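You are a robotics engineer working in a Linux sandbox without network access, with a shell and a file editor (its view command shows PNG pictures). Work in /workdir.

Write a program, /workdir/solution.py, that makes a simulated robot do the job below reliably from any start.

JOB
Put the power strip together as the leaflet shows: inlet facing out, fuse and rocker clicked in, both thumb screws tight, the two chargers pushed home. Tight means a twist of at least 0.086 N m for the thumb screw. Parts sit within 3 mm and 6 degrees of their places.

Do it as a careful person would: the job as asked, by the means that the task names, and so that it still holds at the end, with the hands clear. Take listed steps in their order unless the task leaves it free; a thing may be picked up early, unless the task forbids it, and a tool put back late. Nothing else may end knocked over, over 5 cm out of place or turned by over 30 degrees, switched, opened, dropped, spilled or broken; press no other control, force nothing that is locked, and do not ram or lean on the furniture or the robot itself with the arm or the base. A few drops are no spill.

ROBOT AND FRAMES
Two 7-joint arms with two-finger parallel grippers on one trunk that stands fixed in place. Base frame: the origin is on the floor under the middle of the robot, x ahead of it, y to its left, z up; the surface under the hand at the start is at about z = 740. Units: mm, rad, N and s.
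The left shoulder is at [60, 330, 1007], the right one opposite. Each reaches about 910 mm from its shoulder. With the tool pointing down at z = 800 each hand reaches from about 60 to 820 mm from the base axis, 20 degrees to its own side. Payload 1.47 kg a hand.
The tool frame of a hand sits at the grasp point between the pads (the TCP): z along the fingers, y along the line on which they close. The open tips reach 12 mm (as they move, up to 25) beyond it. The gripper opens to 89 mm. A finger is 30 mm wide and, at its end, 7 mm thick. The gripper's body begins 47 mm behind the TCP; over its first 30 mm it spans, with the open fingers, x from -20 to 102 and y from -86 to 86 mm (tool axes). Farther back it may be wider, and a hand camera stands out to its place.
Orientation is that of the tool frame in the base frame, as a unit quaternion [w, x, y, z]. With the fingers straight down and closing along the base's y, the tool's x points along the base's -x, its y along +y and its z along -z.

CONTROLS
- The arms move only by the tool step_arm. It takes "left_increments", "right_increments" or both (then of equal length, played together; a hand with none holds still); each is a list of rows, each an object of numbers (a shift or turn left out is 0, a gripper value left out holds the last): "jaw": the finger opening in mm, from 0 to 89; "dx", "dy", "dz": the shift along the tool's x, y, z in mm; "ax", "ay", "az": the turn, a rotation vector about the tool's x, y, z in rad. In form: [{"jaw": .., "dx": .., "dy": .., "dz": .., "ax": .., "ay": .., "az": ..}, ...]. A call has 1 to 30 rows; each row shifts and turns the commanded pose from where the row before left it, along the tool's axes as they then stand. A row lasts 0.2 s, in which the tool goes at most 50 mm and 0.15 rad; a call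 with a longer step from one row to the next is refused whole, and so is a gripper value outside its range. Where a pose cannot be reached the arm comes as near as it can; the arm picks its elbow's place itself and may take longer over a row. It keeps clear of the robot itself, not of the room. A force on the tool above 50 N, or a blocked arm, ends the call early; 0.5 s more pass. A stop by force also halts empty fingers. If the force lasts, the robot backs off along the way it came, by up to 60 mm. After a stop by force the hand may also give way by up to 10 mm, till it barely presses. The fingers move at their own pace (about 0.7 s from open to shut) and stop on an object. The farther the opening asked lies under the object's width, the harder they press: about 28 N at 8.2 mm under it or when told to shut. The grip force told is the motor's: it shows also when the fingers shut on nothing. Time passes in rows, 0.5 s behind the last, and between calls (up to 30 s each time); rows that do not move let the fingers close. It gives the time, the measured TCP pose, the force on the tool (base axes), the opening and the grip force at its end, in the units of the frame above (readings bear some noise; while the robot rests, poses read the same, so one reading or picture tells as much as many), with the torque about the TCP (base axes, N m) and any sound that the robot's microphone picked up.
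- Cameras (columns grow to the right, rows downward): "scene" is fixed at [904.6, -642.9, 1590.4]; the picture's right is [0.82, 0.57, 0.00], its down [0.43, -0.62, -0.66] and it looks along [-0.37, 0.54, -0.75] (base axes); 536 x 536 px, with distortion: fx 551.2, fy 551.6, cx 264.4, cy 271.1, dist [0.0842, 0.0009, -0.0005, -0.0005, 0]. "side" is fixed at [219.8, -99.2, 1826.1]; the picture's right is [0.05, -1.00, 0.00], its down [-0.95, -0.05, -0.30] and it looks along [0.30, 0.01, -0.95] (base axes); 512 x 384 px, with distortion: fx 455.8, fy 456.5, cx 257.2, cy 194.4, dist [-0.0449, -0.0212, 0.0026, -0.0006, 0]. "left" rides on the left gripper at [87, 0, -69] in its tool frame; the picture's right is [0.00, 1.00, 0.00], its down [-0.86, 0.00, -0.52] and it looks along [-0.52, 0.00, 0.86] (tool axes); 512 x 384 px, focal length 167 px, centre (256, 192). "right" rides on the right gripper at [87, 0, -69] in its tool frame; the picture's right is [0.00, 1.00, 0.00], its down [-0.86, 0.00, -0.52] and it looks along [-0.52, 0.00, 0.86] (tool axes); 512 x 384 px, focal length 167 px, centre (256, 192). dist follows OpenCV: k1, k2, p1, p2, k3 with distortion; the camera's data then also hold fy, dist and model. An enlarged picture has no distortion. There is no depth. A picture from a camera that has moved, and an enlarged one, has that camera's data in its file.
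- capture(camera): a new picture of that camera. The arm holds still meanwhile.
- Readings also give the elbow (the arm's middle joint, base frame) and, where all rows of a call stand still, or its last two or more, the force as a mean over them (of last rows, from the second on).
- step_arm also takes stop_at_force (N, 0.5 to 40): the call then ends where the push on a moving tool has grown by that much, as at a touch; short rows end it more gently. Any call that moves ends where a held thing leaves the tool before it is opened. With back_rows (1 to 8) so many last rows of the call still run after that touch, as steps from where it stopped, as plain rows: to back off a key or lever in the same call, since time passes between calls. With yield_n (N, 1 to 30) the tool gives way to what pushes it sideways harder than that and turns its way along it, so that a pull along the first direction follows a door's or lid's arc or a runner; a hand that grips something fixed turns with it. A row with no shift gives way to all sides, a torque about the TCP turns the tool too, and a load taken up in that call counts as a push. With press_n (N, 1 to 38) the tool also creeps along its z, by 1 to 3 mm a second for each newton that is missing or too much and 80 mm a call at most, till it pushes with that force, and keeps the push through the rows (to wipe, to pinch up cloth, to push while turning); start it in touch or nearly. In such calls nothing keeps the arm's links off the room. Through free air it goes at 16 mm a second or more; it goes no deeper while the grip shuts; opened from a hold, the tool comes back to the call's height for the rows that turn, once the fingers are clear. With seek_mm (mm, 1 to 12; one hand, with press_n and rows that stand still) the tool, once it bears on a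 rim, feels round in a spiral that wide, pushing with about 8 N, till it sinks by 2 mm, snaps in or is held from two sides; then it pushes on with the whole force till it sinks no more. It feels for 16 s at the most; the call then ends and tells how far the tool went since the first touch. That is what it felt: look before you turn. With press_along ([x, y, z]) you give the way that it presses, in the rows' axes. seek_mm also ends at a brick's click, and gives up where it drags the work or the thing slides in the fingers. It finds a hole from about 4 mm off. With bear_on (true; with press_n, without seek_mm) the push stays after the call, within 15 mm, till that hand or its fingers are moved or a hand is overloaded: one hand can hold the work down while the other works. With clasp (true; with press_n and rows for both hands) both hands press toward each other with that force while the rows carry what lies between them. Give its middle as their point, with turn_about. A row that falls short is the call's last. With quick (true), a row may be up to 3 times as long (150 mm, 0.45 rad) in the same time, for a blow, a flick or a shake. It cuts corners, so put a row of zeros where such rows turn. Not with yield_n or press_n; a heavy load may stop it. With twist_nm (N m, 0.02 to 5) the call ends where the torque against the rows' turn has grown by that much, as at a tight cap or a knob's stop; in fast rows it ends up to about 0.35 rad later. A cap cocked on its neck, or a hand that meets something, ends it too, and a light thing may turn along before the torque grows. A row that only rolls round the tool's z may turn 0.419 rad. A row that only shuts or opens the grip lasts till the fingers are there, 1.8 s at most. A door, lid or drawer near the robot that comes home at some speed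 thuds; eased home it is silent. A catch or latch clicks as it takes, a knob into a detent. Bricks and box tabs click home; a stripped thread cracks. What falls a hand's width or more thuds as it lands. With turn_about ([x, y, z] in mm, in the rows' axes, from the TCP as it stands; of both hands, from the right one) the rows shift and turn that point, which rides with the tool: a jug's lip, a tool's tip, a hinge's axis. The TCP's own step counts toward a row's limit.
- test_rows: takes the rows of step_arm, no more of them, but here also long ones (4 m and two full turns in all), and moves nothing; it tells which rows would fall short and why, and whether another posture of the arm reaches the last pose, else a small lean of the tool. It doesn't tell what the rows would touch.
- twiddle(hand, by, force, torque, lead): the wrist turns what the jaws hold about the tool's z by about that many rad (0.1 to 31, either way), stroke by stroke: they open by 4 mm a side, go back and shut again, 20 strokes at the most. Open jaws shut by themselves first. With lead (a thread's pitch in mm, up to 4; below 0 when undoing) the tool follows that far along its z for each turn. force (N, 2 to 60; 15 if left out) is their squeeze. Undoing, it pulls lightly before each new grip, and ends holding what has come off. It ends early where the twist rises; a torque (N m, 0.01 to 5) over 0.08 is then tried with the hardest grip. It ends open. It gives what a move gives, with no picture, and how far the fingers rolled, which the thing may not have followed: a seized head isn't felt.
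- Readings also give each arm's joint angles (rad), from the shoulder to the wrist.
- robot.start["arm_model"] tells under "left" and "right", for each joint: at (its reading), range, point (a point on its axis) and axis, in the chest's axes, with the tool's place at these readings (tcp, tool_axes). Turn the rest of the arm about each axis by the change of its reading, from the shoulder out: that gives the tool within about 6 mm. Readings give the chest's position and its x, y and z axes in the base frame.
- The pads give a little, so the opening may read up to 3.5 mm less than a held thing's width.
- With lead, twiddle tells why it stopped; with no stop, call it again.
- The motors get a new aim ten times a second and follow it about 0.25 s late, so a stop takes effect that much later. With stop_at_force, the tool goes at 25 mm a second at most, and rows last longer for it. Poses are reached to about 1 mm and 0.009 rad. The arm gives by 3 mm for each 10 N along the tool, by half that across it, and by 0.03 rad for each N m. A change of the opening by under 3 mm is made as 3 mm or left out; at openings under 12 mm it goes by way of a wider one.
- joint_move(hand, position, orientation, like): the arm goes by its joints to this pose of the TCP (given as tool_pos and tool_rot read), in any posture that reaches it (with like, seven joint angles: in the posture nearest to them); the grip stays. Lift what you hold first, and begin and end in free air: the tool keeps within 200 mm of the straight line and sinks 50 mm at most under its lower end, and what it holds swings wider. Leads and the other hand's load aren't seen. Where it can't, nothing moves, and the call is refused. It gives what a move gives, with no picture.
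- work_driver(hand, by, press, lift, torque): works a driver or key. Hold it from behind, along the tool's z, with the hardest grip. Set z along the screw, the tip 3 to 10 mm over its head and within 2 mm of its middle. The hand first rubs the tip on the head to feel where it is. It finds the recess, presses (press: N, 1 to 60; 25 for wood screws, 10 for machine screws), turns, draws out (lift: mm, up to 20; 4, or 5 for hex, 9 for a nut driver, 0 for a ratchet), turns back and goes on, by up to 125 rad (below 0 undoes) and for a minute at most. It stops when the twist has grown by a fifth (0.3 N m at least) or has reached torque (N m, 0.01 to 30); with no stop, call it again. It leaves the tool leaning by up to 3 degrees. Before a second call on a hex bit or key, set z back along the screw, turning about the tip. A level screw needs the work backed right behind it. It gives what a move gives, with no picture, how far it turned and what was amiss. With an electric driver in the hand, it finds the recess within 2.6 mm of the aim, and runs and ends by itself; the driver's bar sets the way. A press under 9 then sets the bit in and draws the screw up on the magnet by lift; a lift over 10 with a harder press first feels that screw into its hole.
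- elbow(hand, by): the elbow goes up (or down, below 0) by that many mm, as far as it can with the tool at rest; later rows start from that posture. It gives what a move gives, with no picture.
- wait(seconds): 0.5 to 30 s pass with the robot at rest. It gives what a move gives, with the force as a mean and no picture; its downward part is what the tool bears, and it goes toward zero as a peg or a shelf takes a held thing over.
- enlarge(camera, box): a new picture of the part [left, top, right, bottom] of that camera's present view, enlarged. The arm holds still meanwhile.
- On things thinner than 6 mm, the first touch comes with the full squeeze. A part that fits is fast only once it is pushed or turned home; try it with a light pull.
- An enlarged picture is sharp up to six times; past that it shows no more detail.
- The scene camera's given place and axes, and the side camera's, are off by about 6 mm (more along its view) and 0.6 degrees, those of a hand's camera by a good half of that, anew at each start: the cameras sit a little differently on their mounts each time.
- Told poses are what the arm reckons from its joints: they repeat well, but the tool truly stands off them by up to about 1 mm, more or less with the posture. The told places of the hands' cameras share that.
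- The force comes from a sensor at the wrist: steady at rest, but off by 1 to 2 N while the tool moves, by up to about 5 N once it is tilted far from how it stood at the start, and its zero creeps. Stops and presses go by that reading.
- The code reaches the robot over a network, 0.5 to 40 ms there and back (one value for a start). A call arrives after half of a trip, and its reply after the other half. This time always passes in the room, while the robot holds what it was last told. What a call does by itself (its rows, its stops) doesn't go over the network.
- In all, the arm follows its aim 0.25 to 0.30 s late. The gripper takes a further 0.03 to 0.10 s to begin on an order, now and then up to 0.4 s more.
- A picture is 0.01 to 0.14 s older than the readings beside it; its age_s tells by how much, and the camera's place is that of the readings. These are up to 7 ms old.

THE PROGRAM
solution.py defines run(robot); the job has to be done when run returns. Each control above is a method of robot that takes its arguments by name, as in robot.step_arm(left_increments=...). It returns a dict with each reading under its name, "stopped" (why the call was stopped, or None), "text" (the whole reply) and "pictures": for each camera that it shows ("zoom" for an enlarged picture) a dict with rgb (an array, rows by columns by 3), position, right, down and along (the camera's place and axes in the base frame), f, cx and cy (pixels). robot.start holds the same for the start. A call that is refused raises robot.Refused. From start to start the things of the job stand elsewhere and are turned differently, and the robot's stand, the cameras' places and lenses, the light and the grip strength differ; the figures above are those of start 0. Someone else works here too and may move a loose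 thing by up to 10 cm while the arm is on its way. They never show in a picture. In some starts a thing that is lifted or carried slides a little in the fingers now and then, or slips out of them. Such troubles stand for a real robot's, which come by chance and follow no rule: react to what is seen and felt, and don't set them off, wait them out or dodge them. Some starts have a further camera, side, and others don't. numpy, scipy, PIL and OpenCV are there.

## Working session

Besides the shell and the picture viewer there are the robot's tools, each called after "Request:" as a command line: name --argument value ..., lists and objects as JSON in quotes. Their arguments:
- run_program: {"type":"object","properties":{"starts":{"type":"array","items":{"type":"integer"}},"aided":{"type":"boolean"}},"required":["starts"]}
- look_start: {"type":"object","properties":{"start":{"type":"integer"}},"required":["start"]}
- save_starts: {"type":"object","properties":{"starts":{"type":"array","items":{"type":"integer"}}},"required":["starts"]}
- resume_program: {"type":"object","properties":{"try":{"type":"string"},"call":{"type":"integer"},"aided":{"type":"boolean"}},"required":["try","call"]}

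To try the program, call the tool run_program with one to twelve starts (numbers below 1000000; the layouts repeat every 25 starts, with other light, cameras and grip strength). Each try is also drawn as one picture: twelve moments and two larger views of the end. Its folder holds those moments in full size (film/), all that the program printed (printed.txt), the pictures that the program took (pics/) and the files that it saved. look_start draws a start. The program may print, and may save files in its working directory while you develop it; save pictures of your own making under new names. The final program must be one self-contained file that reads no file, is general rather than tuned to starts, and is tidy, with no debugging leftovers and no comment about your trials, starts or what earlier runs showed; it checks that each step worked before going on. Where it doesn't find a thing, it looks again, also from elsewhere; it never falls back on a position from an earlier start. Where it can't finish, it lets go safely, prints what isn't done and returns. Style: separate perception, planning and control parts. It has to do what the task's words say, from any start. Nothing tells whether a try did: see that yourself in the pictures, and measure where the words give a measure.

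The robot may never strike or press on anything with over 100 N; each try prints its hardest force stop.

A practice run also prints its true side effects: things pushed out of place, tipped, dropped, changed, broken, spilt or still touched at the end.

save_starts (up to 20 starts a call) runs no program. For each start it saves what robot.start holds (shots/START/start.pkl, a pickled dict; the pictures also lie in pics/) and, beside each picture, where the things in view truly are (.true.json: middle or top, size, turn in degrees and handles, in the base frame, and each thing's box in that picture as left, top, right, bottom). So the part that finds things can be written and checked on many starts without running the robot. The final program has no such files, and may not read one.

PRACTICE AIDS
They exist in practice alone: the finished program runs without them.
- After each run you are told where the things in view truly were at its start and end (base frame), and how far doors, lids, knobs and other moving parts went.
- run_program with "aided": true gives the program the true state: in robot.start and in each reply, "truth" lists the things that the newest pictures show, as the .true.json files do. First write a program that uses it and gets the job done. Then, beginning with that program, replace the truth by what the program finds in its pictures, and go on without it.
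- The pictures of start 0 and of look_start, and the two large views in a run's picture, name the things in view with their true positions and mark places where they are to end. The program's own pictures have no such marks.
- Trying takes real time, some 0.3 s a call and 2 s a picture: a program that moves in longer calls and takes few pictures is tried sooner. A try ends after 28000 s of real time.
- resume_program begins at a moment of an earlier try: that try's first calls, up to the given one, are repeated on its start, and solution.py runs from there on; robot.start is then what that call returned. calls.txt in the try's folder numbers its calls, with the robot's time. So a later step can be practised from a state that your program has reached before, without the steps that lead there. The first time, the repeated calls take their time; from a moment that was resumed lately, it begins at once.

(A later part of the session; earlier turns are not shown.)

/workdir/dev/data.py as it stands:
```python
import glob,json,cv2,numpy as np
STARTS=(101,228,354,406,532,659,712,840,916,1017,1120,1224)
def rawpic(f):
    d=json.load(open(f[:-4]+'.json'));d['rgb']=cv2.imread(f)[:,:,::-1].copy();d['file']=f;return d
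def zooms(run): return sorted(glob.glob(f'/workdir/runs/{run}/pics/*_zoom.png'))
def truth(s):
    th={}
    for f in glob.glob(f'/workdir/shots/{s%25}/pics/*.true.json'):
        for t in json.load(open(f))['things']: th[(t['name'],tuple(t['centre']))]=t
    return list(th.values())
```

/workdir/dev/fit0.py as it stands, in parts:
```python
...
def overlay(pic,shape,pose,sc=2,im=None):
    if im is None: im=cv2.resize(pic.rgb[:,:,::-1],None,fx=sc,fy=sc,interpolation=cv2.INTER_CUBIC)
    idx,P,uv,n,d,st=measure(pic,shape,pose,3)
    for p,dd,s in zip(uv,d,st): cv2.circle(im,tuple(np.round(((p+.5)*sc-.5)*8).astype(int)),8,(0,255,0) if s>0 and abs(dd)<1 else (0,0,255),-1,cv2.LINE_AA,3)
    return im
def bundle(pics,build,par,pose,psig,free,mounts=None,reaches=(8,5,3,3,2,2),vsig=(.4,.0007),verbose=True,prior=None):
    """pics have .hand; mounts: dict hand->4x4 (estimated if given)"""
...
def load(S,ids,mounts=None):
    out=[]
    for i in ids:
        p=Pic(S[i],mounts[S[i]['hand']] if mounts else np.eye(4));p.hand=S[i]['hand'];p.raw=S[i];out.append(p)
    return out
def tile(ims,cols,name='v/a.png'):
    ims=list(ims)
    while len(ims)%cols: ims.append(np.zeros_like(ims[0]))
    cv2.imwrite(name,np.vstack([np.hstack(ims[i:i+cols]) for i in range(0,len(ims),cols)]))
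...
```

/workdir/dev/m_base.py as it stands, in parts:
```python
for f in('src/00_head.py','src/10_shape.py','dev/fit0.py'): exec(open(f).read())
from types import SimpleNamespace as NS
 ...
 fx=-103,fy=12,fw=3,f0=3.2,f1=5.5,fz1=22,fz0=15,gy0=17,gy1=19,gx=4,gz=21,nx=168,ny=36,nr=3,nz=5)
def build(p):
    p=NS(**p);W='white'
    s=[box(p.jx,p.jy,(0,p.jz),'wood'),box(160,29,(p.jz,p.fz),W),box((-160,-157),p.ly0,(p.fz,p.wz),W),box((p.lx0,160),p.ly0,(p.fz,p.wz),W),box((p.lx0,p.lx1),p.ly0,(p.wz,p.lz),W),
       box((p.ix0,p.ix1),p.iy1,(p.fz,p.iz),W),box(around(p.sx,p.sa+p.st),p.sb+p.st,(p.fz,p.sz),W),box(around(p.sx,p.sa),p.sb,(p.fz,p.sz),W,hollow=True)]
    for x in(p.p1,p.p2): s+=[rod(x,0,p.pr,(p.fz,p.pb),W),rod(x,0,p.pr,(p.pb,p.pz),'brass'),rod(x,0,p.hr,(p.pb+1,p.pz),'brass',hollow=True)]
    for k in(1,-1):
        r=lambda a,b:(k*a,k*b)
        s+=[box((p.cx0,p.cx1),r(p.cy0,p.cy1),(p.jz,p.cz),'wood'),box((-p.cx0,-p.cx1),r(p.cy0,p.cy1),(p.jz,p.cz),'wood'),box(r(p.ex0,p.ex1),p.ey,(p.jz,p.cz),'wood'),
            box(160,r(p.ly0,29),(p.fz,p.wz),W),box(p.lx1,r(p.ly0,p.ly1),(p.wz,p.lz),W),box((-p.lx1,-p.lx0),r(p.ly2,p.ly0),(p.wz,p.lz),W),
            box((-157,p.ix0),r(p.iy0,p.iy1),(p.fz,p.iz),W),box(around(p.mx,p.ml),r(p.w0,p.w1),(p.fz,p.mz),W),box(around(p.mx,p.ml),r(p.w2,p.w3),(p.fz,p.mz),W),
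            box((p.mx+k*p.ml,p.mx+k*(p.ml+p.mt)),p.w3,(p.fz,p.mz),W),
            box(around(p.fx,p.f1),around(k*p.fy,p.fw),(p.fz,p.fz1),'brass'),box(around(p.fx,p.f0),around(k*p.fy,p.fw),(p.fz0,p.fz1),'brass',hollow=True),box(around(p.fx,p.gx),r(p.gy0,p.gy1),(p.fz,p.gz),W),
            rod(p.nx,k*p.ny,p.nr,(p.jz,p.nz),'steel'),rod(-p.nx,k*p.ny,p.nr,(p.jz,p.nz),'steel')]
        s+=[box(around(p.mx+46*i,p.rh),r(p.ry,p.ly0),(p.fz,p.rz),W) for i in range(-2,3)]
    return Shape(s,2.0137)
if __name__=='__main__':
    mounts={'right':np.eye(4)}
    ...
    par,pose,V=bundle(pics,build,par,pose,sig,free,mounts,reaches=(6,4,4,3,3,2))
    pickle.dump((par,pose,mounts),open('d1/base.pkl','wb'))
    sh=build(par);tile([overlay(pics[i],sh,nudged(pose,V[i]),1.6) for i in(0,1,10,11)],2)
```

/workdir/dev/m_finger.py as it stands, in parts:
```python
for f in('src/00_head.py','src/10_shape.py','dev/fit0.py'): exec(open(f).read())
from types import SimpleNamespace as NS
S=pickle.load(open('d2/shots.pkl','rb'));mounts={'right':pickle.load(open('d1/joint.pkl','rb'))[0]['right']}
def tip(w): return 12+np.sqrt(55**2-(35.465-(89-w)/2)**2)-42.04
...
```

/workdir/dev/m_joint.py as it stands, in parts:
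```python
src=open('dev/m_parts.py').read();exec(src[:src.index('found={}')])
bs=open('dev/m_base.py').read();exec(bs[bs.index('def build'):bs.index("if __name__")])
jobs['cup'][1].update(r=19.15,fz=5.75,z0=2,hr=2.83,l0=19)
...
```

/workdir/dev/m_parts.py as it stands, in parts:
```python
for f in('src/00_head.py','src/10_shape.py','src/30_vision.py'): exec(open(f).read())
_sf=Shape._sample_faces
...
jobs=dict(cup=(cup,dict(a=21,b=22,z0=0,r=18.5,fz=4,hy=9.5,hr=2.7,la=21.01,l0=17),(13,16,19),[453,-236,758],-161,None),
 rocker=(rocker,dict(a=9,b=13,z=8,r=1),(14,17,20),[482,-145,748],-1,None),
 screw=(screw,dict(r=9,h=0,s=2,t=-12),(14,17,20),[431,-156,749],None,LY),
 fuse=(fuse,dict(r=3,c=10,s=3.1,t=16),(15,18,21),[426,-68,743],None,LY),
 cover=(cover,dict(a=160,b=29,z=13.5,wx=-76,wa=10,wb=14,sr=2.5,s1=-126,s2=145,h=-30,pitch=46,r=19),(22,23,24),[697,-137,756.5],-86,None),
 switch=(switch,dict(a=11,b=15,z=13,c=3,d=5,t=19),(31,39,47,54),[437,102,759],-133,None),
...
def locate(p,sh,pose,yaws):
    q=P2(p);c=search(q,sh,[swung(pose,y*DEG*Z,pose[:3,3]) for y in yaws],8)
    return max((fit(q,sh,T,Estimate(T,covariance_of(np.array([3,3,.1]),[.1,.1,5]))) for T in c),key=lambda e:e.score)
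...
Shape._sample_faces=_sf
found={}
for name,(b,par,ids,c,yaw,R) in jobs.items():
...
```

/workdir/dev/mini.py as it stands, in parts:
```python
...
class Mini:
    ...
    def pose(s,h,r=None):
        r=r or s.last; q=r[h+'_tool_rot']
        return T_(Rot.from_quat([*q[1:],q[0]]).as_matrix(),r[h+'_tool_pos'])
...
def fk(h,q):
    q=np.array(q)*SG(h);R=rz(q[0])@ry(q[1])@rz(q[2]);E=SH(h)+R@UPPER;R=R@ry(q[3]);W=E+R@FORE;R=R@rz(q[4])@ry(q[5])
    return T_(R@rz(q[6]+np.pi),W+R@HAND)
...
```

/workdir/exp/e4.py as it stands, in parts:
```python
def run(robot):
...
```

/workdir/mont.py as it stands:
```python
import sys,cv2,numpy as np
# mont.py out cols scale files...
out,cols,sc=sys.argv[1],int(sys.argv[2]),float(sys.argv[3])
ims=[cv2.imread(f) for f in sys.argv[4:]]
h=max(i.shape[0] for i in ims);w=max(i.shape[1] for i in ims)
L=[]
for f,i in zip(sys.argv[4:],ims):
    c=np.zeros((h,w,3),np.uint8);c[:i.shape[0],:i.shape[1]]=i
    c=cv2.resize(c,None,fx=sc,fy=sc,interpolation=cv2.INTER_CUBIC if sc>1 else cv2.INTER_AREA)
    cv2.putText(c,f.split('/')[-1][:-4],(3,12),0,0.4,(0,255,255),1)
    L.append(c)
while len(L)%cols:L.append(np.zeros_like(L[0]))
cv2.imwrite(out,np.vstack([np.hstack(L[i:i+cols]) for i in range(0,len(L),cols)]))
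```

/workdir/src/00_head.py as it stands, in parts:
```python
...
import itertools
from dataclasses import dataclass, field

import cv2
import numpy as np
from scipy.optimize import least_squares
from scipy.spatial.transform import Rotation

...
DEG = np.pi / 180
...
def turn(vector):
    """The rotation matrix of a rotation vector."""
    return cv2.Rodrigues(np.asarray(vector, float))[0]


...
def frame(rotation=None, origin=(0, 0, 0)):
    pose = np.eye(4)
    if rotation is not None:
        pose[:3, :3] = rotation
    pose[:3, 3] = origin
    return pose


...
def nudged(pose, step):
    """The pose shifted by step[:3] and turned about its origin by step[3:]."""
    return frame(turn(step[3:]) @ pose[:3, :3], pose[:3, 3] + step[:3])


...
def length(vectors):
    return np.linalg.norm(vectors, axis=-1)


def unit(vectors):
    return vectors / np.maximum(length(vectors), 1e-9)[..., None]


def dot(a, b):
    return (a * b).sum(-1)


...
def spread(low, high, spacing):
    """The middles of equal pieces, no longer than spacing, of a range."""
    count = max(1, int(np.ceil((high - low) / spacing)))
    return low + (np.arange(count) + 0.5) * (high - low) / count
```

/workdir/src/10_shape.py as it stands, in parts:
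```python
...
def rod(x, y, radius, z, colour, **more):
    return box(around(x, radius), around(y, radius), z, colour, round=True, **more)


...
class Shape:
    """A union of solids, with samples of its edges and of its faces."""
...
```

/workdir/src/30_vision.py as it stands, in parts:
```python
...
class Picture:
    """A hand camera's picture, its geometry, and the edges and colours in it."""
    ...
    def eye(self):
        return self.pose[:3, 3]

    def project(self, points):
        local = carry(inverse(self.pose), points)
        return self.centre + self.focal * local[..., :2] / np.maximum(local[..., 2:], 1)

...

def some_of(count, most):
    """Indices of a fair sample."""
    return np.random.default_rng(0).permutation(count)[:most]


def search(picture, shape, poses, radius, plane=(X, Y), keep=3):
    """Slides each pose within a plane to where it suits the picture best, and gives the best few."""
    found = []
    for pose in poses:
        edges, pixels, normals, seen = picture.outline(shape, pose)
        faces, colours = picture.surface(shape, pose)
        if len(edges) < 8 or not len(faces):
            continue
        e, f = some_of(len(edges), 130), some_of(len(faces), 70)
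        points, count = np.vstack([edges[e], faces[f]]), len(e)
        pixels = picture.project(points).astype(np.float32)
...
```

View /workdir/v/a.png

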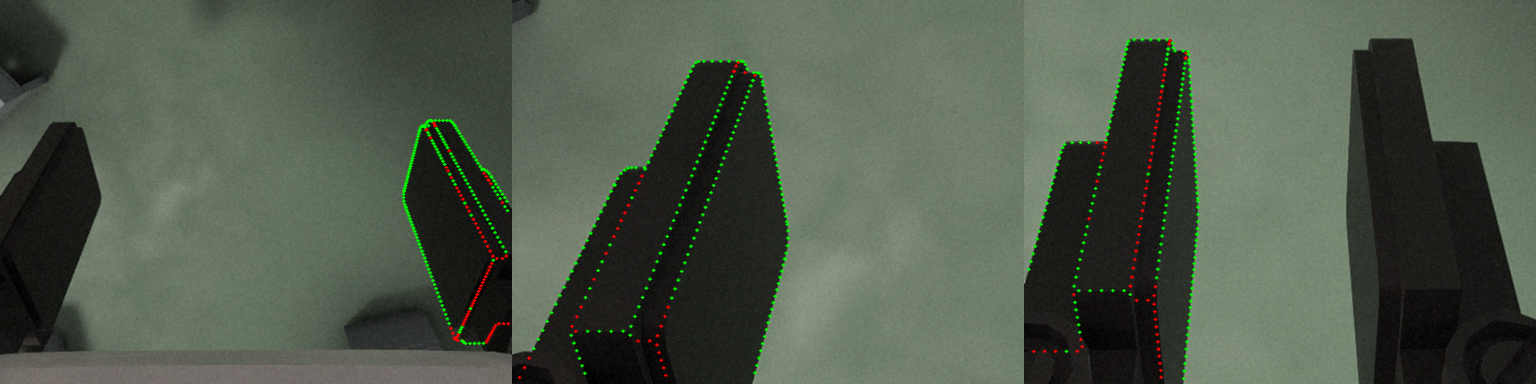

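```bash
cd /workdir && python - <<'E'
import pickle,numpy as np
exec(open('dev/mini.py').read())
np.set_printoptions(precision=2,suppress=True)
a=np.arctan2(.517,.856);C=np.array([[0,1,0],[-np.cos(a),0,-np.sin(a)],[-np.sin(a),0,np.cos(a)]]).T
def show(T,s): 
    M=T[:3,:3].T@np.c_[s['right'],s['down'],s['along'],s['position']-T[:3,3]];return np.r_[M[:,3],np.degrees(Rot.from_matrix(M[:,:3]@C.T).as_rotvec())]
for n in range(0,6):
    st=pickle.load(open(f'shots/{n}/start.pkl','rb'))
    print(n,*[show(Mini.pose(None,h,st),st['pictures'][h]) for h in('left','right')])
S=pickle.load(open('d1/shots.pkl','rb'))
for i in (0,1,2,3,4,8,13,16,19,22,30,38,46,53): print(i,show(S[i]['tool'],S[i]),show(fk(S[i]['hand'],S[i]['q']),S[i]))
print(st.keys(),st['pictures']['left'].keys())
E
```

```text
0 [ 87.5    0.57 -69.2   -0.09  -0.05  -0.19] [ 86.7   -0.64 -68.8    0.    -0.03  -0.24]
1 [ 87.3    0.77 -69.2   -0.02  -0.11   0.02] [ 86.4   -0.3  -68.8   -0.07  -0.04  -0.03]
2 [ 87.1    0.47 -68.7   -0.07  -0.02  -0.  ] [ 86.76  -0.56 -68.77  -0.04   0.06  -0.09]
3 [ 87.36   0.59 -69.27   0.     0.08  -0.09] [ 86.46  -0.63 -68.37  -0.09   0.05  -0.01]
4 [ 87.2    0.44 -69.2    0.14   0.     0.02] [ 86.6   -0.35 -68.2    0.07  -0.05   0.09]
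5 [ 87.16   0.67 -69.17   0.08  -0.02   0.09] [ 86.7   -0.23 -68.5    0.03  -0.07   0.09]
0 [ 86.48  -0.33 -68.55   0.04  -0.01  -0.15] [ 86.98  -0.07 -69.01   0.06   0.    -0.13]
1 [ 86.9   -0.34 -68.52  -0.02   0.04  -0.2 ] [ 86.86  -0.36 -68.48   0.04   0.04  -0.17]
2 [ 87.    -0.38 -68.66  -0.06   0.02  -0.21] [ 86.6   -0.37 -69.38  -0.05  -0.    -0.2 ]
3 [ 87.01  -0.46 -68.63   0.04  -0.12  -0.24] [ 86.45  -0.28 -68.23  -0.07  -0.11  -0.23]
4 [ 86.94  -0.6  -68.62  -0.01  -0.11  -0.2 ] [ 87.11  -0.14 -68.28   0.09  -0.06  -0.05]
8 [ 86.76  -0.64 -68.27   0.05  -0.02  -0.25] [ 86.99   0.37 -68.11   0.    -0.07  -0.14]
13 [ 86.54  -0.65 -68.53   0.16  -0.05  -0.21] [ 86.76  -0.68 -68.98   0.09  -0.02  -0.12]
16 [ 86.69  -0.39 -68.75   0.02   0.07  -0.28] [ 86.48  -0.48 -68.66   0.03   0.03  -0.21]
19 [ 86.87   0.09 -68.4   -0.01  -0.1   -0.11] [ 87.11   0.09 -67.8   -0.1    0.03  -0.08]
22 [ 86.94  -0.51 -68.32  -0.05  -0.08  -0.15] [ 86.71  -0.79 -68.52   0.09  -0.04  -0.16]
30 [ 87.28   0.52 -69.35   0.    -0.1   -0.17] [ 87.27   0.29 -68.91   0.11  -0.08  -0.24]
38 [ 87.38   0.87 -69.25  -0.01   0.12  -0.19] [ 87.72   0.47 -69.02   0.09   0.08  -0.19]
46 [ 87.14   0.49 -69.02   0.04  -0.04  -0.24] [ 87.61   0.32 -68.91   0.01  -0.04  -0.12]
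53 [ 87.53   0.66 -69.04  -0.01   0.04  -0.21] [ 87.72   0.42 -68.81  -0.03   0.11  -0.27]
dict_keys(['stopped', 'text', 'time_s', 'left_tool_pos', 'left_tool_rot', 'left_contact_force', 'left_ft_torque', 'left_grip_width', 'left_finger_force', 'left_joint angles', 'left_elbow', 'right_tool_pos', 'right_tool_rot', 'right_contact_force', 'right_ft_torque', 'right_grip_width', 'right_finger_force', 'right_joint angles', 'right_elbow', 'chest position', 'chest axes', 'pictures', 'arm_model']) dict_keys(['position', 'right', 'down', 'along', 'f', 'cx', 'cy', 'age_s', 'rgb'])
```

```bash
cd /workdir
python - <<'E'
exec(open('dev/data.py').read())
import subprocess
z=zooms('006_start1224');y=zooms('006_start659')
subprocess.run(['python','mont.py','v/a.png','3','1','shots/24/pics/000_right.png','shots/24/pics/000_left.png','shots/9/pics/000_right.png',z[16],z[33],z[85],y[33],y[50],y[102]])
E
```

```text
(no output)
```

View /workdir/v/a.png

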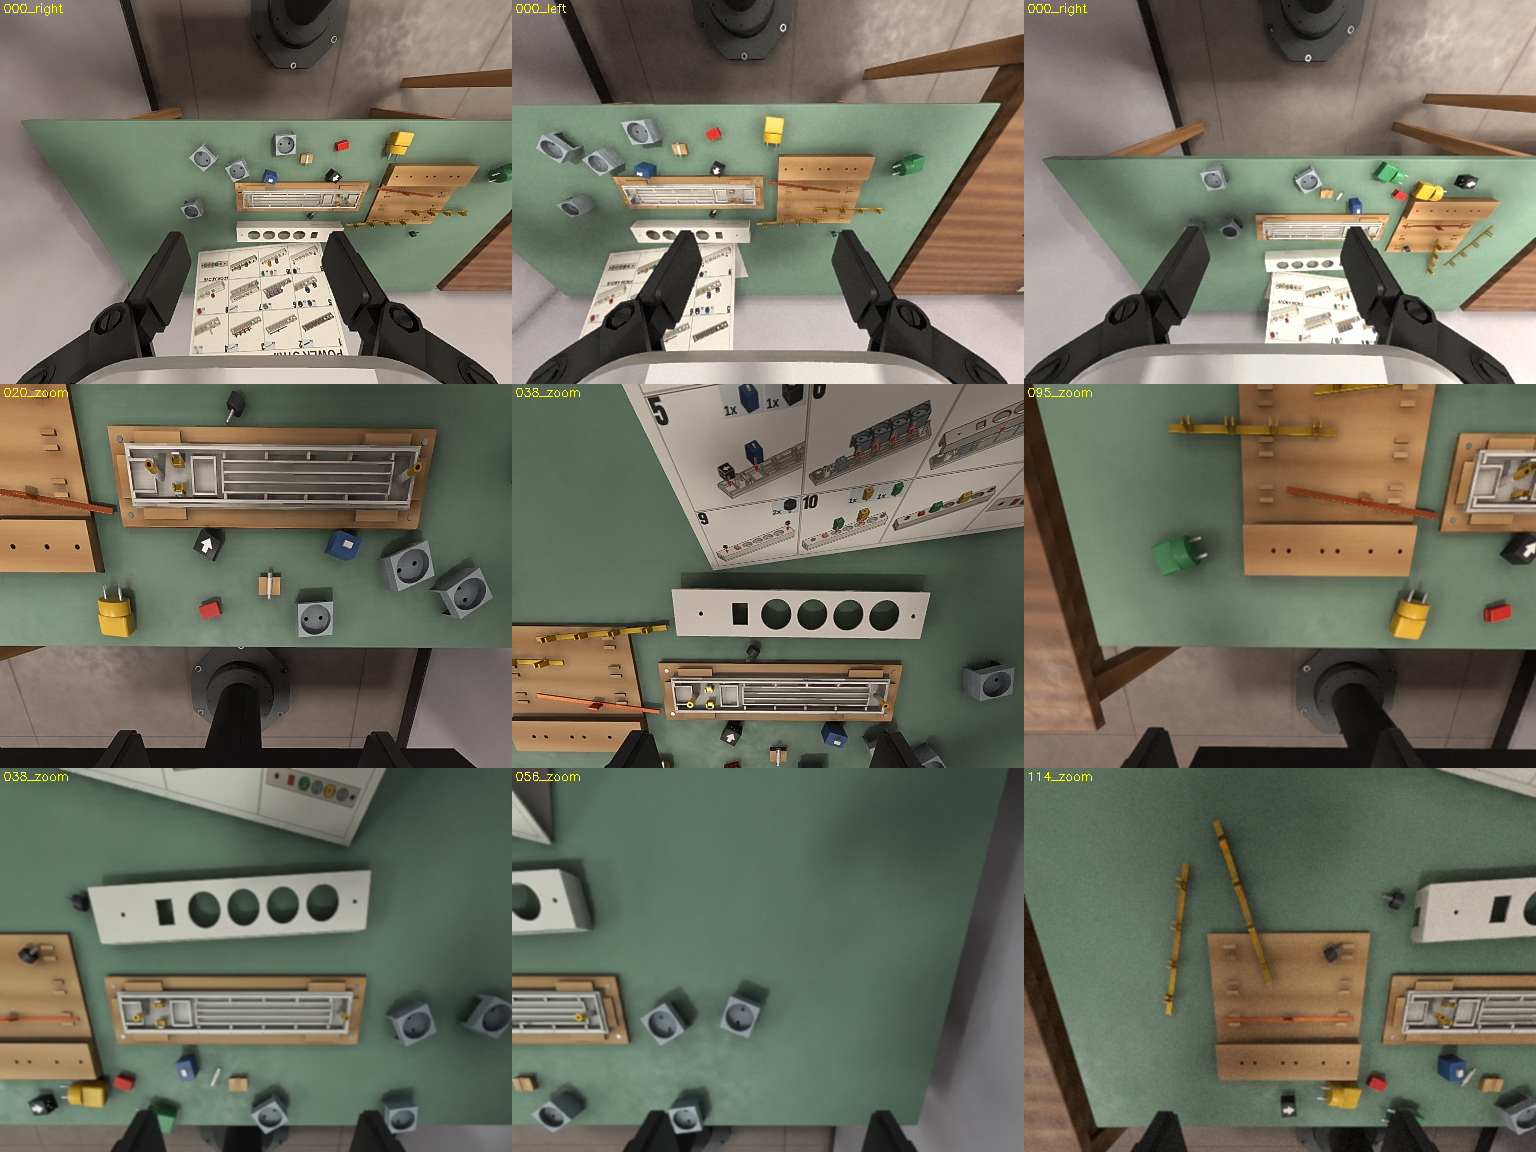

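```bash
cd /workdir && cat > dev/m_parts2.py <<'E'
src=open('dev/m_parts.py').read();exec(src[:src.index('found={}')])
mounts=pickle.load(open('d1/joint.pkl','rb'))[0]
exec(open('dev/data.py').read())
print({t['name']:t['size'] for t in truth(0)})
def screw(p):
    p=NS(**p);return Shape([rod(0,0,p.r,(0.001,p.h),'black'),rod(0,0,p.s,(p.t,0.001),'steel')],1.0137)
jobs['screw']=(screw,dict(r=8.9,h=12,s=2,t=-12),*jobs['screw'][2:])
jobs['charger'][1].update(a=13,b=18,z1=2,r=18,z0=-15,t=-32,pr=2)
jobs['fuse'][1].update(r=2.9,s=3.01)
ims=[]
for name in('screw','fuse','charger','rocker'):
    b,par,ids,c,yaw,R=jobs[name];Shape._sample_faces=_sf;sh=b(par);pose=frame(R if yaw is None else turn(yaw*DEG*Z),c);pics=load(S,ids,mounts)
    pose=max((locate(p,sh,pose,range(0,360,10) if yaw is None else(0,)) for p in pics),key=lambda e:e.edges).pose
    Shape._sample_faces=lambda *a:None
    print('==',name,c,end=' ');par,pose,V=bundle(pics,b,par,pose,[1,1,.3,.01,.01,.03],list(par),reaches=(5,4,3,3,2,2),vsig=(.6,.001))
    sh=b(par)
    if name!='rocker':
      for i in range(3):
        im=overlay(pics[i],sh,nudged(pose,V[i]),2 if name!='charger' else 1);u=(pics[i].project(pose[:3,3])*im.shape[0]/384)
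        ims.append(cv2.getRectSubPix(im,(400,330),tuple(u)))
tile(ims,3)
E
OMP_NUM_THREADS=1 python dev/m_parts2.py
```

```text
{'copper earth bar': [186.0, 6.0, 19.0], 'brass contact rail': [186.0, 7.0, 20.0], 'mains inlet': [24.0, 26.0, 25.0], 'switch block': [22.0, 30.0, 38.0], 'socket cup': [42.0, 44.0, 36.0], 'strip cover': [320.0, 58.0, 33.0], 'cartridge fuse': [6.0, 32.0, 6.0], 'red rocker': [18.0, 26.0, 16.0], 'thumb screw': [18.0, 18.0, 24.0], 'green charger': [36.0, 36.0, 64.0], 'yellow charger': [36.0, 36.0, 64.0]}
== screw [431, -156, 749] med res 0.41 pose [ 430.89 -156.4   749.04] [ 89.32  53.21 -89.91] view sd [0.19 0.23 0.09]
r=8.81(0.06) h=11.75(0.10) s=1.90(0.04) t=-12.10(0.12)
== fuse [426, -68, 743] med res 0.12 pose [425.6  -67.93 743.09] [-126.15    2.36  126.24] view sd [0.29 0.23 0.08]
r=2.85(0.03) c=10.04(0.05) s=3.15(0.06) t=16.19(0.07)
== charger [467, 40, 758.3] med res 0.2 pose [467.45  41.11 758.36] [ 8.84 99.23 -7.38] view sd [0.39 0.13 0.17]
a=12.77(0.22) b=18.12(0.06) z1=2.13(0.14) bev=3.83(0.33) r=17.18(0.08) z0=-15.44(0.15) py=9.59(0.03) pr=2.04(0.03) t=-32.19(0.19)
== rocker [482, -145, 748] med res 0.07 pose [ 481.91 -145.16  748.04] [-0.   -0.01 -1.02] view sd [0.05 0.2  0.03]
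a=9.02(0.15) b=13.03(0.13) z=8.19(0.75) r=1.16(0.53)
```

View /workdir/v/a.png

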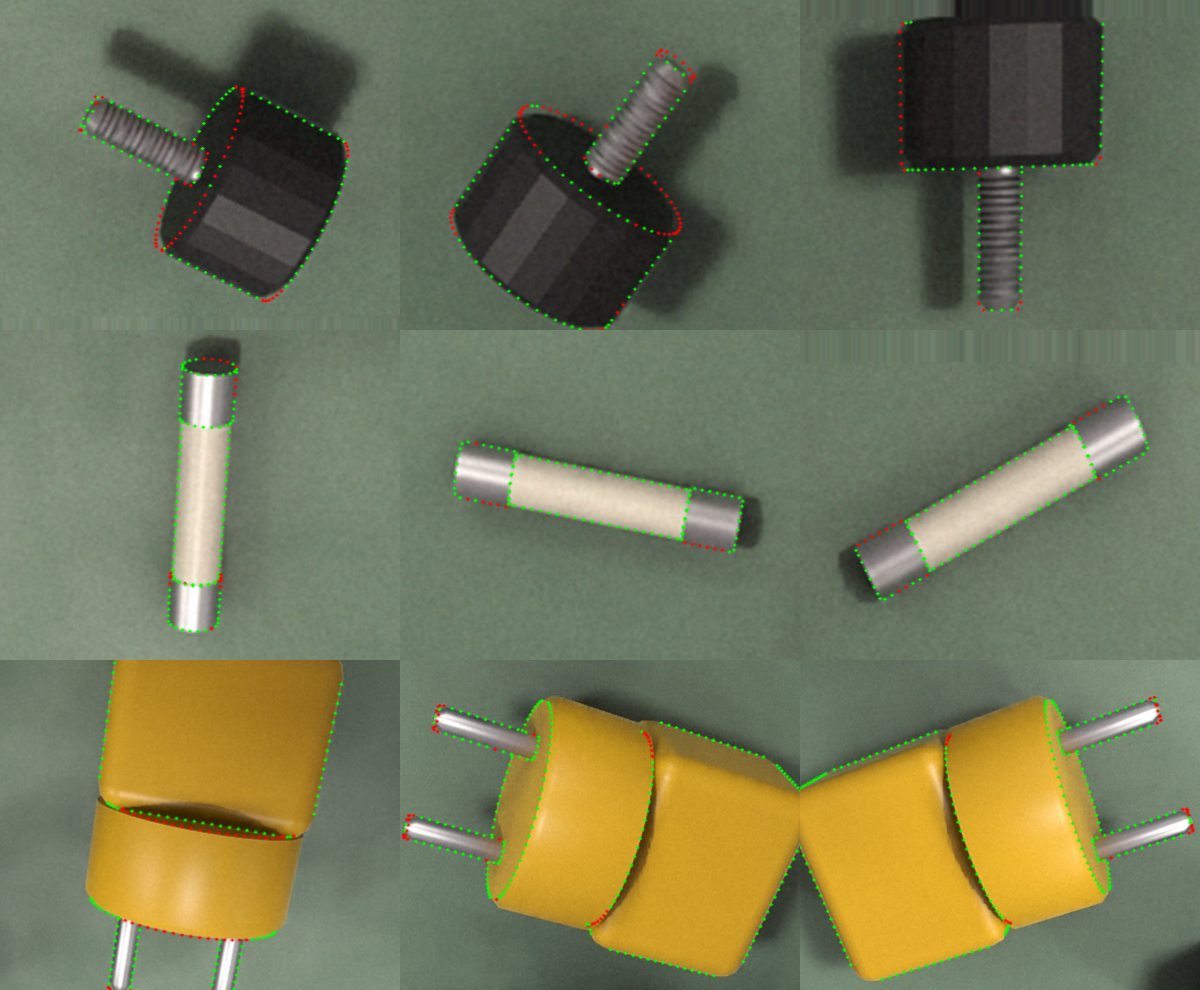

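```bash
cd /workdir && cat > /tmp/g.py <<'E'
for f in('src/00_head.py','src/10_shape.py','src/30_vision.py','dev/data.py'): exec(open(f).read())
import pickle
S=pickle.load(open('d1/shots.pkl','rb'));M=pickle.load(open('d1/joint.pkl','rb'))[0]
def mosaic(fs):
    r=[rawpic(f) for f in fs];d=dict(r[0]);im=np.zeros((1520,2030,3),'u1')
    for t in r:
        x,y=round(d['cx']-t['cx']),round(d['cy']-t['cy']);im[y:y+384,x:x+512]=t['rgb']
    d['rgb']=im;return d
def rect(p,z,xr,yr,sc,g):
    y,x=np.meshgrid(np.arange(yr[1],yr[0],-1/sc),np.arange(xr[1],xr[0],-1/sc));P=np.dstack([x,y,0*x+z])
    im=cv2.remap(p.rgb[:,:,::-1].copy(),p.project(P).astype('f4'),None,1);o=im.copy()
    for a in range(-900,1200,g):
        u=int((yr[1]-a)*sc);v=int((xr[1]-a)*sc);cv2.line(o,(u,0),(u,999),(0,255,255));cv2.line(o,(0,v),(999,v),(0,255,255))
    im=cv2.addWeighted(im,.75,o,.25,0)
    for a in range(-900,1200,g):
        u=int((yr[1]-a)*sc);v=int((xr[1]-a)*sc);cv2.putText(im,str(a),(u,10),0,.35,(255,0,0));cv2.putText(im,str(a),(0,v),0,.35,(255,0,0))
    return im
z=zooms('006_start659');p=Picture(mosaic(z[86:102]),np.eye(4),np.ones(3));q=Picture(mosaic(z[17:33]),np.eye(4),np.ones(3))
cv2.imwrite('v/a.png',np.hstack([rect(p,748,(570,810),(90,330),3,20),rect(q,748,(570,810),(-130,230),3,20)[:,:800]]))
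print(p.eye,q.eye)
E
python /tmp/g.py
```

```text
[ 751.3  299.2 1109.8] [ 750.8  -60.  1109. ]
```

View /workdir/v/a.png

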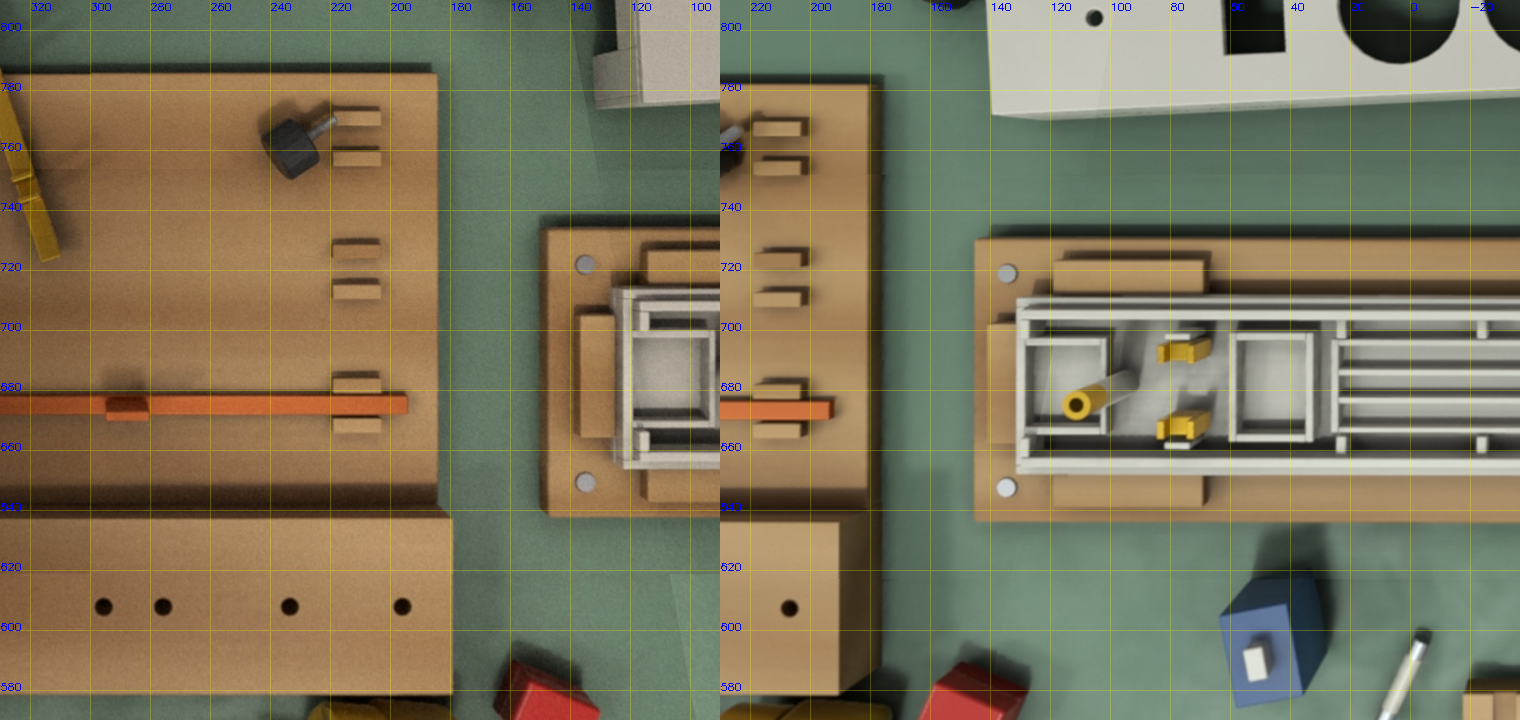

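```bash
cd /workdir && mkdir -p old && cp src/*.py old/ && sed -i "s#src/#old/#g" dev/m_*.py && python - <<'E'
s=open('src/00_head.py').read()
s=s.replace("from dataclasses import dataclass, field\n","from dataclasses import dataclass, replace\nfrom functools import cached_property, lru_cache\n").replace("from scipy.optimize import least_squares\n","")
s=s.rstrip()+'''


def some_of(count, most):
    """Indices of a fair sample."""
    return np.random.default_rng(0).permutation(count)[:most]


def aligning(a, b):
    """The least rotation vector that takes the direction a to the direction b."""
    axis = np.cross(a, b)
    return unit(axis if length(axis) > 1e-9 else np.cross(a, X + 1e-6 * Y)) * np.arctan2(length(axis), dot(a, b))


'''
open('src/00_head.py','w').write(s)
E
cat > src/10_shape.py <<'E'
# ======================================================================================================================
# Models
# ======================================================================================================================

@dataclass
class Solid:
    """A box or an upright cylinder. A hollow one is cut out of the solid that it lies in."""
    low: np.ndarray
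    high: np.ndarray
    colour: str
    round: bool = False
    hollow: bool = False
    bevel: float = 0.0


def box(x, y, z, colour, **more):
    """Each extent is a range, or a half size about zero."""
    ranges = np.array([sorted(e) if np.ndim(e) else (-e, e) for e in (x, y, z)], float)
    return Solid(ranges[:, 0], ranges[:, 1], colour, **more)


def rod(x, y, radius, z, colour, **more):
    return box(around(x, radius), around(y, radius), z, colour, round=True, **more)


def around(middle, half):
    return middle - half, middle + half


def mirrored(axis, *solids):
    """The solids and their mirror images along an axis."""
    return [*solids, *(replace(s, low=np.where(axis, -s.high, s.low), high=np.where(axis, -s.low, s.high))
                       for s in solids)]


def corners_of(extent):
    return np.array(list(itertools.product(*zip(extent.low, extent.high))))


class Shape:
    """A union of solids, with samples of its edges and of its faces."""

    def __init__(self, solids, spacing=1.5, printed_outline=()):
        self.solids, self.spacing, self.printed_outline = solids, spacing, np.array(printed_outline)
        low = np.array([s.low + 0.45 * s.bevel for s in solids])
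        high = np.array([s.high - 0.45 * s.bevel for s in solids])
        self.middles, self.halves = np.float32((low + high) / 2), np.float32((high - low) / 2)
        self.round = np.array([s.round for s in solids])
        self.signs = np.array([-1 if s.hollow else 1 for s in solids], np.float32)
        self.low, self.high = np.min([s.low for s in solids], 0), np.max([s.high for s in solids], 0)
        self.corners = corners_of(self)
        self.radius = length(self.corners).max()

    @cached_property
    def edges(self):
        """Rows of a point, a tangent, the normals of the two faces there and the radius that joins them."""
        rows = []
        for solid in self.solids:
            middle, half = (solid.low + solid.high) / 2, (solid.high - solid.low) / 2
            radius = half[0] if solid.round else solid.bevel
            for i, j, k in ((2, 0, 1),) if solid.round else ((0, 1, 2), (1, 2, 0), (2, 0, 1)):
                for a, b in itertools.product((1, -1), repeat=2) if not (solid.hollow and radius) else ():
                    tangent, first, second = np.eye(3)[[i, j, k]] * [[1], [a], [b]]
                    corner = middle + first * (half[j] - radius) + second * (half[k] - radius)
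                    rows += [np.r_[corner + s * tangent, tangent, first, second, radius, radius + solid.bevel]
                             for s in spread(solid.bevel - half[i], half[i] - solid.bevel, self.spacing)]
            for angle in spread(0, 2 * np.pi, min(self.spacing / half[0], 0.5)) if solid.round else ():
                out = np.array([np.cos(angle), np.sin(angle), 0])
                rows += [np.r_[middle + (half - 0.35 * solid.bevel) * (out + cap), np.cross(Z, out), out, cap, 0,
                               solid.bevel] for cap in (Z, -Z)]
        rows = np.array(rows)
        quarters = np.array([self.colour_at(rows[:, :3] + 0.07 * (a * rows[:, 6:9] + b * rows[:, 9:12]))
                             for a, b in itertools.product((1, -1), repeat=2)])
        filled = (quarters != "").sum(0)
        two_colours = np.array([len(set(colours) - {""}) > 1 for colours in quarters.T])
        rows = list(rows[(rows[:, 13] > 0) | (filled == 1) | (two_colours & (filled < 4)), :13])
        for start, end in zip(self.printed_outline, np.roll(self.printed_outline, -1, 0)):
            rows += [np.r_[start + s * unit(end - start), unit(end - start), Z, Z, 0]
                     for s in spread(0, length(end - start), self.spacing)]
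        return np.array(rows)

    @cached_property
    def faces(self):
        """Points of the surface, with their normals and colours."""
        rows, spacing = [], 2 * self.spacing
        for solid in self.solids:
            middle, half = (solid.low + solid.high) / 2, (solid.high - solid.low) / 2
            sign, inner = -1 if solid.hollow else 1, half - solid.bevel
            for i, side in itertools.product((2,) if solid.round else range(3), (1, -1)):
                steps = [[side * half[k]] if k == i else spread(-inner[k], inner[k], spacing) for k in range(3)]
                rows += [(*(middle + p), *(sign * side * np.eye(3)[i]), solid.bevel)
                         for p in itertools.product(*steps) if not solid.round or length(p[:2]) < 0.9 * half[0]]
            for angle in spread(0, 2 * np.pi, min(spacing / half[0], 0.8)) if solid.round else ():
                out = np.array([np.cos(angle), np.sin(angle), 0])
                rows += [(*(middle + half * out + z * Z), *(sign * out), solid.bevel)
                         for z in spread(-inner[2], inner[2], spacing)]
        points, normals, bevel = np.split(np.array(rows), (3, 6), axis=1)
        colours = self.colour_at(points - (0.05 + 0.45 * bevel) * normals)
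        bare = (colours != "") & (self.colour_at(points + 0.05 * normals) == "")
        return points[bare], normals[bare], colours[bare]

    @cached_property
    def points(self):
        edges = self.edges[:, :3] + self.edges[:, 12:] * unit(self.edges[:, 6:9] + self.edges[:, 9:12])
        return np.vstack([edges, self.faces[0]])

    def colour_at(self, points):
        """The colour of the material at each point, "" in the air."""
        scaled = np.abs(points[:, None] - self.middles) / self.halves
        inside = (scaled.max(2) < 1) & (~self.round | (length(scaled[..., :2]) < 1))
        names = np.array([s.colour for s in self.solids])
        return np.where(inside @ self.signs > 0, names[(inside & (self.signs > 0)).argmax(1)], "")

    def gap_to(self, points, most):
        """The least distance, if under most, from the points to the shape with its hollows filled."""
        points = np.float32(points[((points > self.low - most) & (points < self.high + most)).all(1)])
        x, y, z = (np.abs(points[:, i] - self.middles[:, i, None]) for i in range(3))
        x[self.round], y[self.round] = np.hypot(x[self.round], y[self.round]), 0
        squares = sum(np.maximum(away - self.halves[:, i, None], 0) ** 2 for i, away in enumerate((x, y, z)))
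        return float(np.sqrt(squares.min(initial=most ** 2)))

    def hides(self, points, eye, grown):
        """Whether material, grown by so much, lies between each point and the eye."""
        halves = np.maximum(self.halves + grown * self.signs[:, None], 0.01).T[..., None]
        start = np.float32(eye - self.middles).T[..., None] / halves
        way = np.float32(points - eye).T[:, None] / halves + 1e-9
        enter, leave = (-np.sign(way) - start) / way, (np.sign(way) - start) / way
        enter, leave = np.maximum(enter.max(0), 0), np.minimum(leave.min(0), 1)
        start, way = start[:2, self.round], way[:2, self.round]
        nearest = -(start * way).sum(0) / (way ** 2).sum(0)
        half_chord = np.sqrt(np.maximum(1 - ((start + nearest * way) ** 2).sum(0), 0) / (way ** 2).sum(0))
        enter[self.round] = np.maximum(enter[self.round], nearest - half_chord)
        leave[self.round] = np.minimum(leave[self.round], nearest + half_chord)
        return self.signs @ np.maximum(leave - enter, 0) * length(points - eye) > 0.1

    def edges_facing(self, eye):
        """Points and tangents of the sharp edges, and of the outlines of the rounded ones."""
        points, tangents, first, second, radius = np.split(self.edges, (3, 6, 9, 12), axis=1)
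        sight = eye - points - dot(eye - points, tangents)[:, None] * tangents
        sine = np.minimum(radius / length(sight)[:, None], 1)
        rows = [np.hstack([points, tangents])[radius[:, 0] == 0]]
        for side in (1, -1):
            out = radius * (side * np.sqrt(1 - sine ** 2) * unit(np.cross(tangents, sight)) + sine * unit(sight))
            rows.append(np.hstack([points + out, tangents])[(dot(out, first) > 0) & (dot(out, second) > 0)])
        return np.split(np.vstack(rows), 2, axis=1)


E
cat > dev/m_fix.py <<'E'
for f in('old/00_head.py','old/10_shape.py','dev/fit0.py','dev/data.py'): exec(open(f).read())
from types import SimpleNamespace as NS
S=pickle.load(open('d1/shots.pkl','rb'));mounts,poses=pickle.load(open('d1/joint.pkl','rb'))
def cradle(p):
    p=NS(**p);return Shape([box(p.a,p.b,(0,p.h),'wood'),box(p.g,p.b,(p.f,p.h),'wood',hollow=True)],1.0137)
pics=load(S,(15,18,21),mounts);p=pics[1];r=p.pose[:3,:3]@np.r_[(np.array([319,305])-p.c)/p.f,1];c=p.pose[:3,3]+r*(753-p.pose[2,3])/r[2];c[2]=740;print(c)
par,pose,V=bundle(pics,cradle,dict(a=12,b=9,h=13,g=3.5,f=10),frame(turn(90*DEG*Z),c),[3,3,.1,.001,.001,.1],list('abhgf'),reaches=(12,10,8,6,4,3,2),vsig=(.6,.001))
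ims=[overlay(pics[i],cradle(par),nudged(pose,V[i]),1) for i in range(3)];tile(ims,3)
bs=open('dev/m_base.py').read();exec(bs[bs.index('def build'):bs.index("if __name__")].replace("(0,p.jz)","(-8,p.jz)"))
bp=pickle.load(open('d1/base.pkl','rb'))[0];print({k:round(bp[k],1) for k in('jz','nz','nx','ny','nr','jx','jy')});bp.update(jz=0.5,nz=1.5,fz=5)
pics=load(S,[0,1,2,3,6,8,9,10,11,37,52],mounts)
par,pose,V=bundle(pics,build,bp,poses['base'],[1,1,.01,1e-4,1e-4,.02],[],reaches=(4,3),verbose=False)
bp={k:v-(748-pose[2,3])*('z' in k or k=='pb') for k,v in bp.items()};pose[2,3]=748
par,pose,V=bundle(pics,build,bp,pose,[1,1,.01,1e-4,1e-4,.02],list(bp),reaches=(5,4,4,3,2))
pickle.dump((par,pose),open('d1/base2.pkl','wb'));tile([overlay(pics[i],build(par),nudged(pose,V[i]),1.5) for i in(1,7)],2,'v/b.png')
E
time OMP_NUM_THREADS=1 python dev/m_fix.py
```

```text
[470.72 -79.2  740.  ]
med res 0.2 pose [470.33 -80.19 740.01] [-0.01  0.   89.95] view sd [0.29 0.24 0.09]
a=14.00(0.05) b=10.98(0.04) h=11.74(0.35) g=3.87(0.04) f=9.48(0.49)
{'jz': np.float64(8.6), 'nz': np.float64(5.0), 'nx': np.float64(168.0), 'ny': np.float64(36.0), 'nr': np.float64(3.0), 'jx': np.float64(177.9), 'jy': np.float64(42.9)}
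med res 0.16 pose [585.38 -79.92 748.  ] [ -0.01  -0.01 -90.02] view sd [0.17 0.5  0.16]
jx=177.07(0.26) jy=42.08(0.12) jz=2.11(0.57) cz=7.76(0.21) cy0=29.24(0.05) cy1=40.93(0.04) cx0=100.22(0.06) cx1=149.81(0.08) ex0=160.01(0.08) ex1=171.91(0.08) ey=19.90(0.07) fz=5.75(0.50) wz=11.92(0.14) lz=16.20(0.17) ly1=25.42(0.02) ly0=22.55(0.02) lx1=156.32(0.06) lx0=153.67(0.06) ly2=16.23(0.08) iz=12.39(0.22) iy0=13.47(0.04) iy1=15.72(0.03) ix0=-132.05(0.06) ix1=-130.48(0.05) p1=-125.88(0.05) p2=145.17(0.12) pz=41.88(0.24) pr=4.20(0.03) pb=30.29(0.35) hr=2.22(0.04) sx=-75.95(0.05) sa=11.47(0.03) sb=15.51(0.04) st=2.22(0.03) sz=13.15(0.18) mx=39.00(0.06) ml=93.45(0.07) mt=2.20(0.08) mz=11.23(0.17) w0=3.64(0.02) w1=5.52(0.02) w2=13.45(0.02) w3=15.32(0.02) rz=13.11(0.19) rh=1.51(0.03) ry=15.10(0.05) fx=-103.93(0.05) fy=12.01(0.04) fw=2.85(0.03) f0=3.87(0.06) f1=5.89(0.05) fz1=21.35(0.31) fz0=16.78(0.40) gy0=16.59(0.06) gy1=18.51(0.06) gx=3.97(0.07) gz=20.08(0.30) nx=168.00(1.50) ny=36.00(1.50) nr=3.00(1.50) nz=0.98(1.50)
real	1m41.828s
user	1m40.230s
sys	0m1.548s
```

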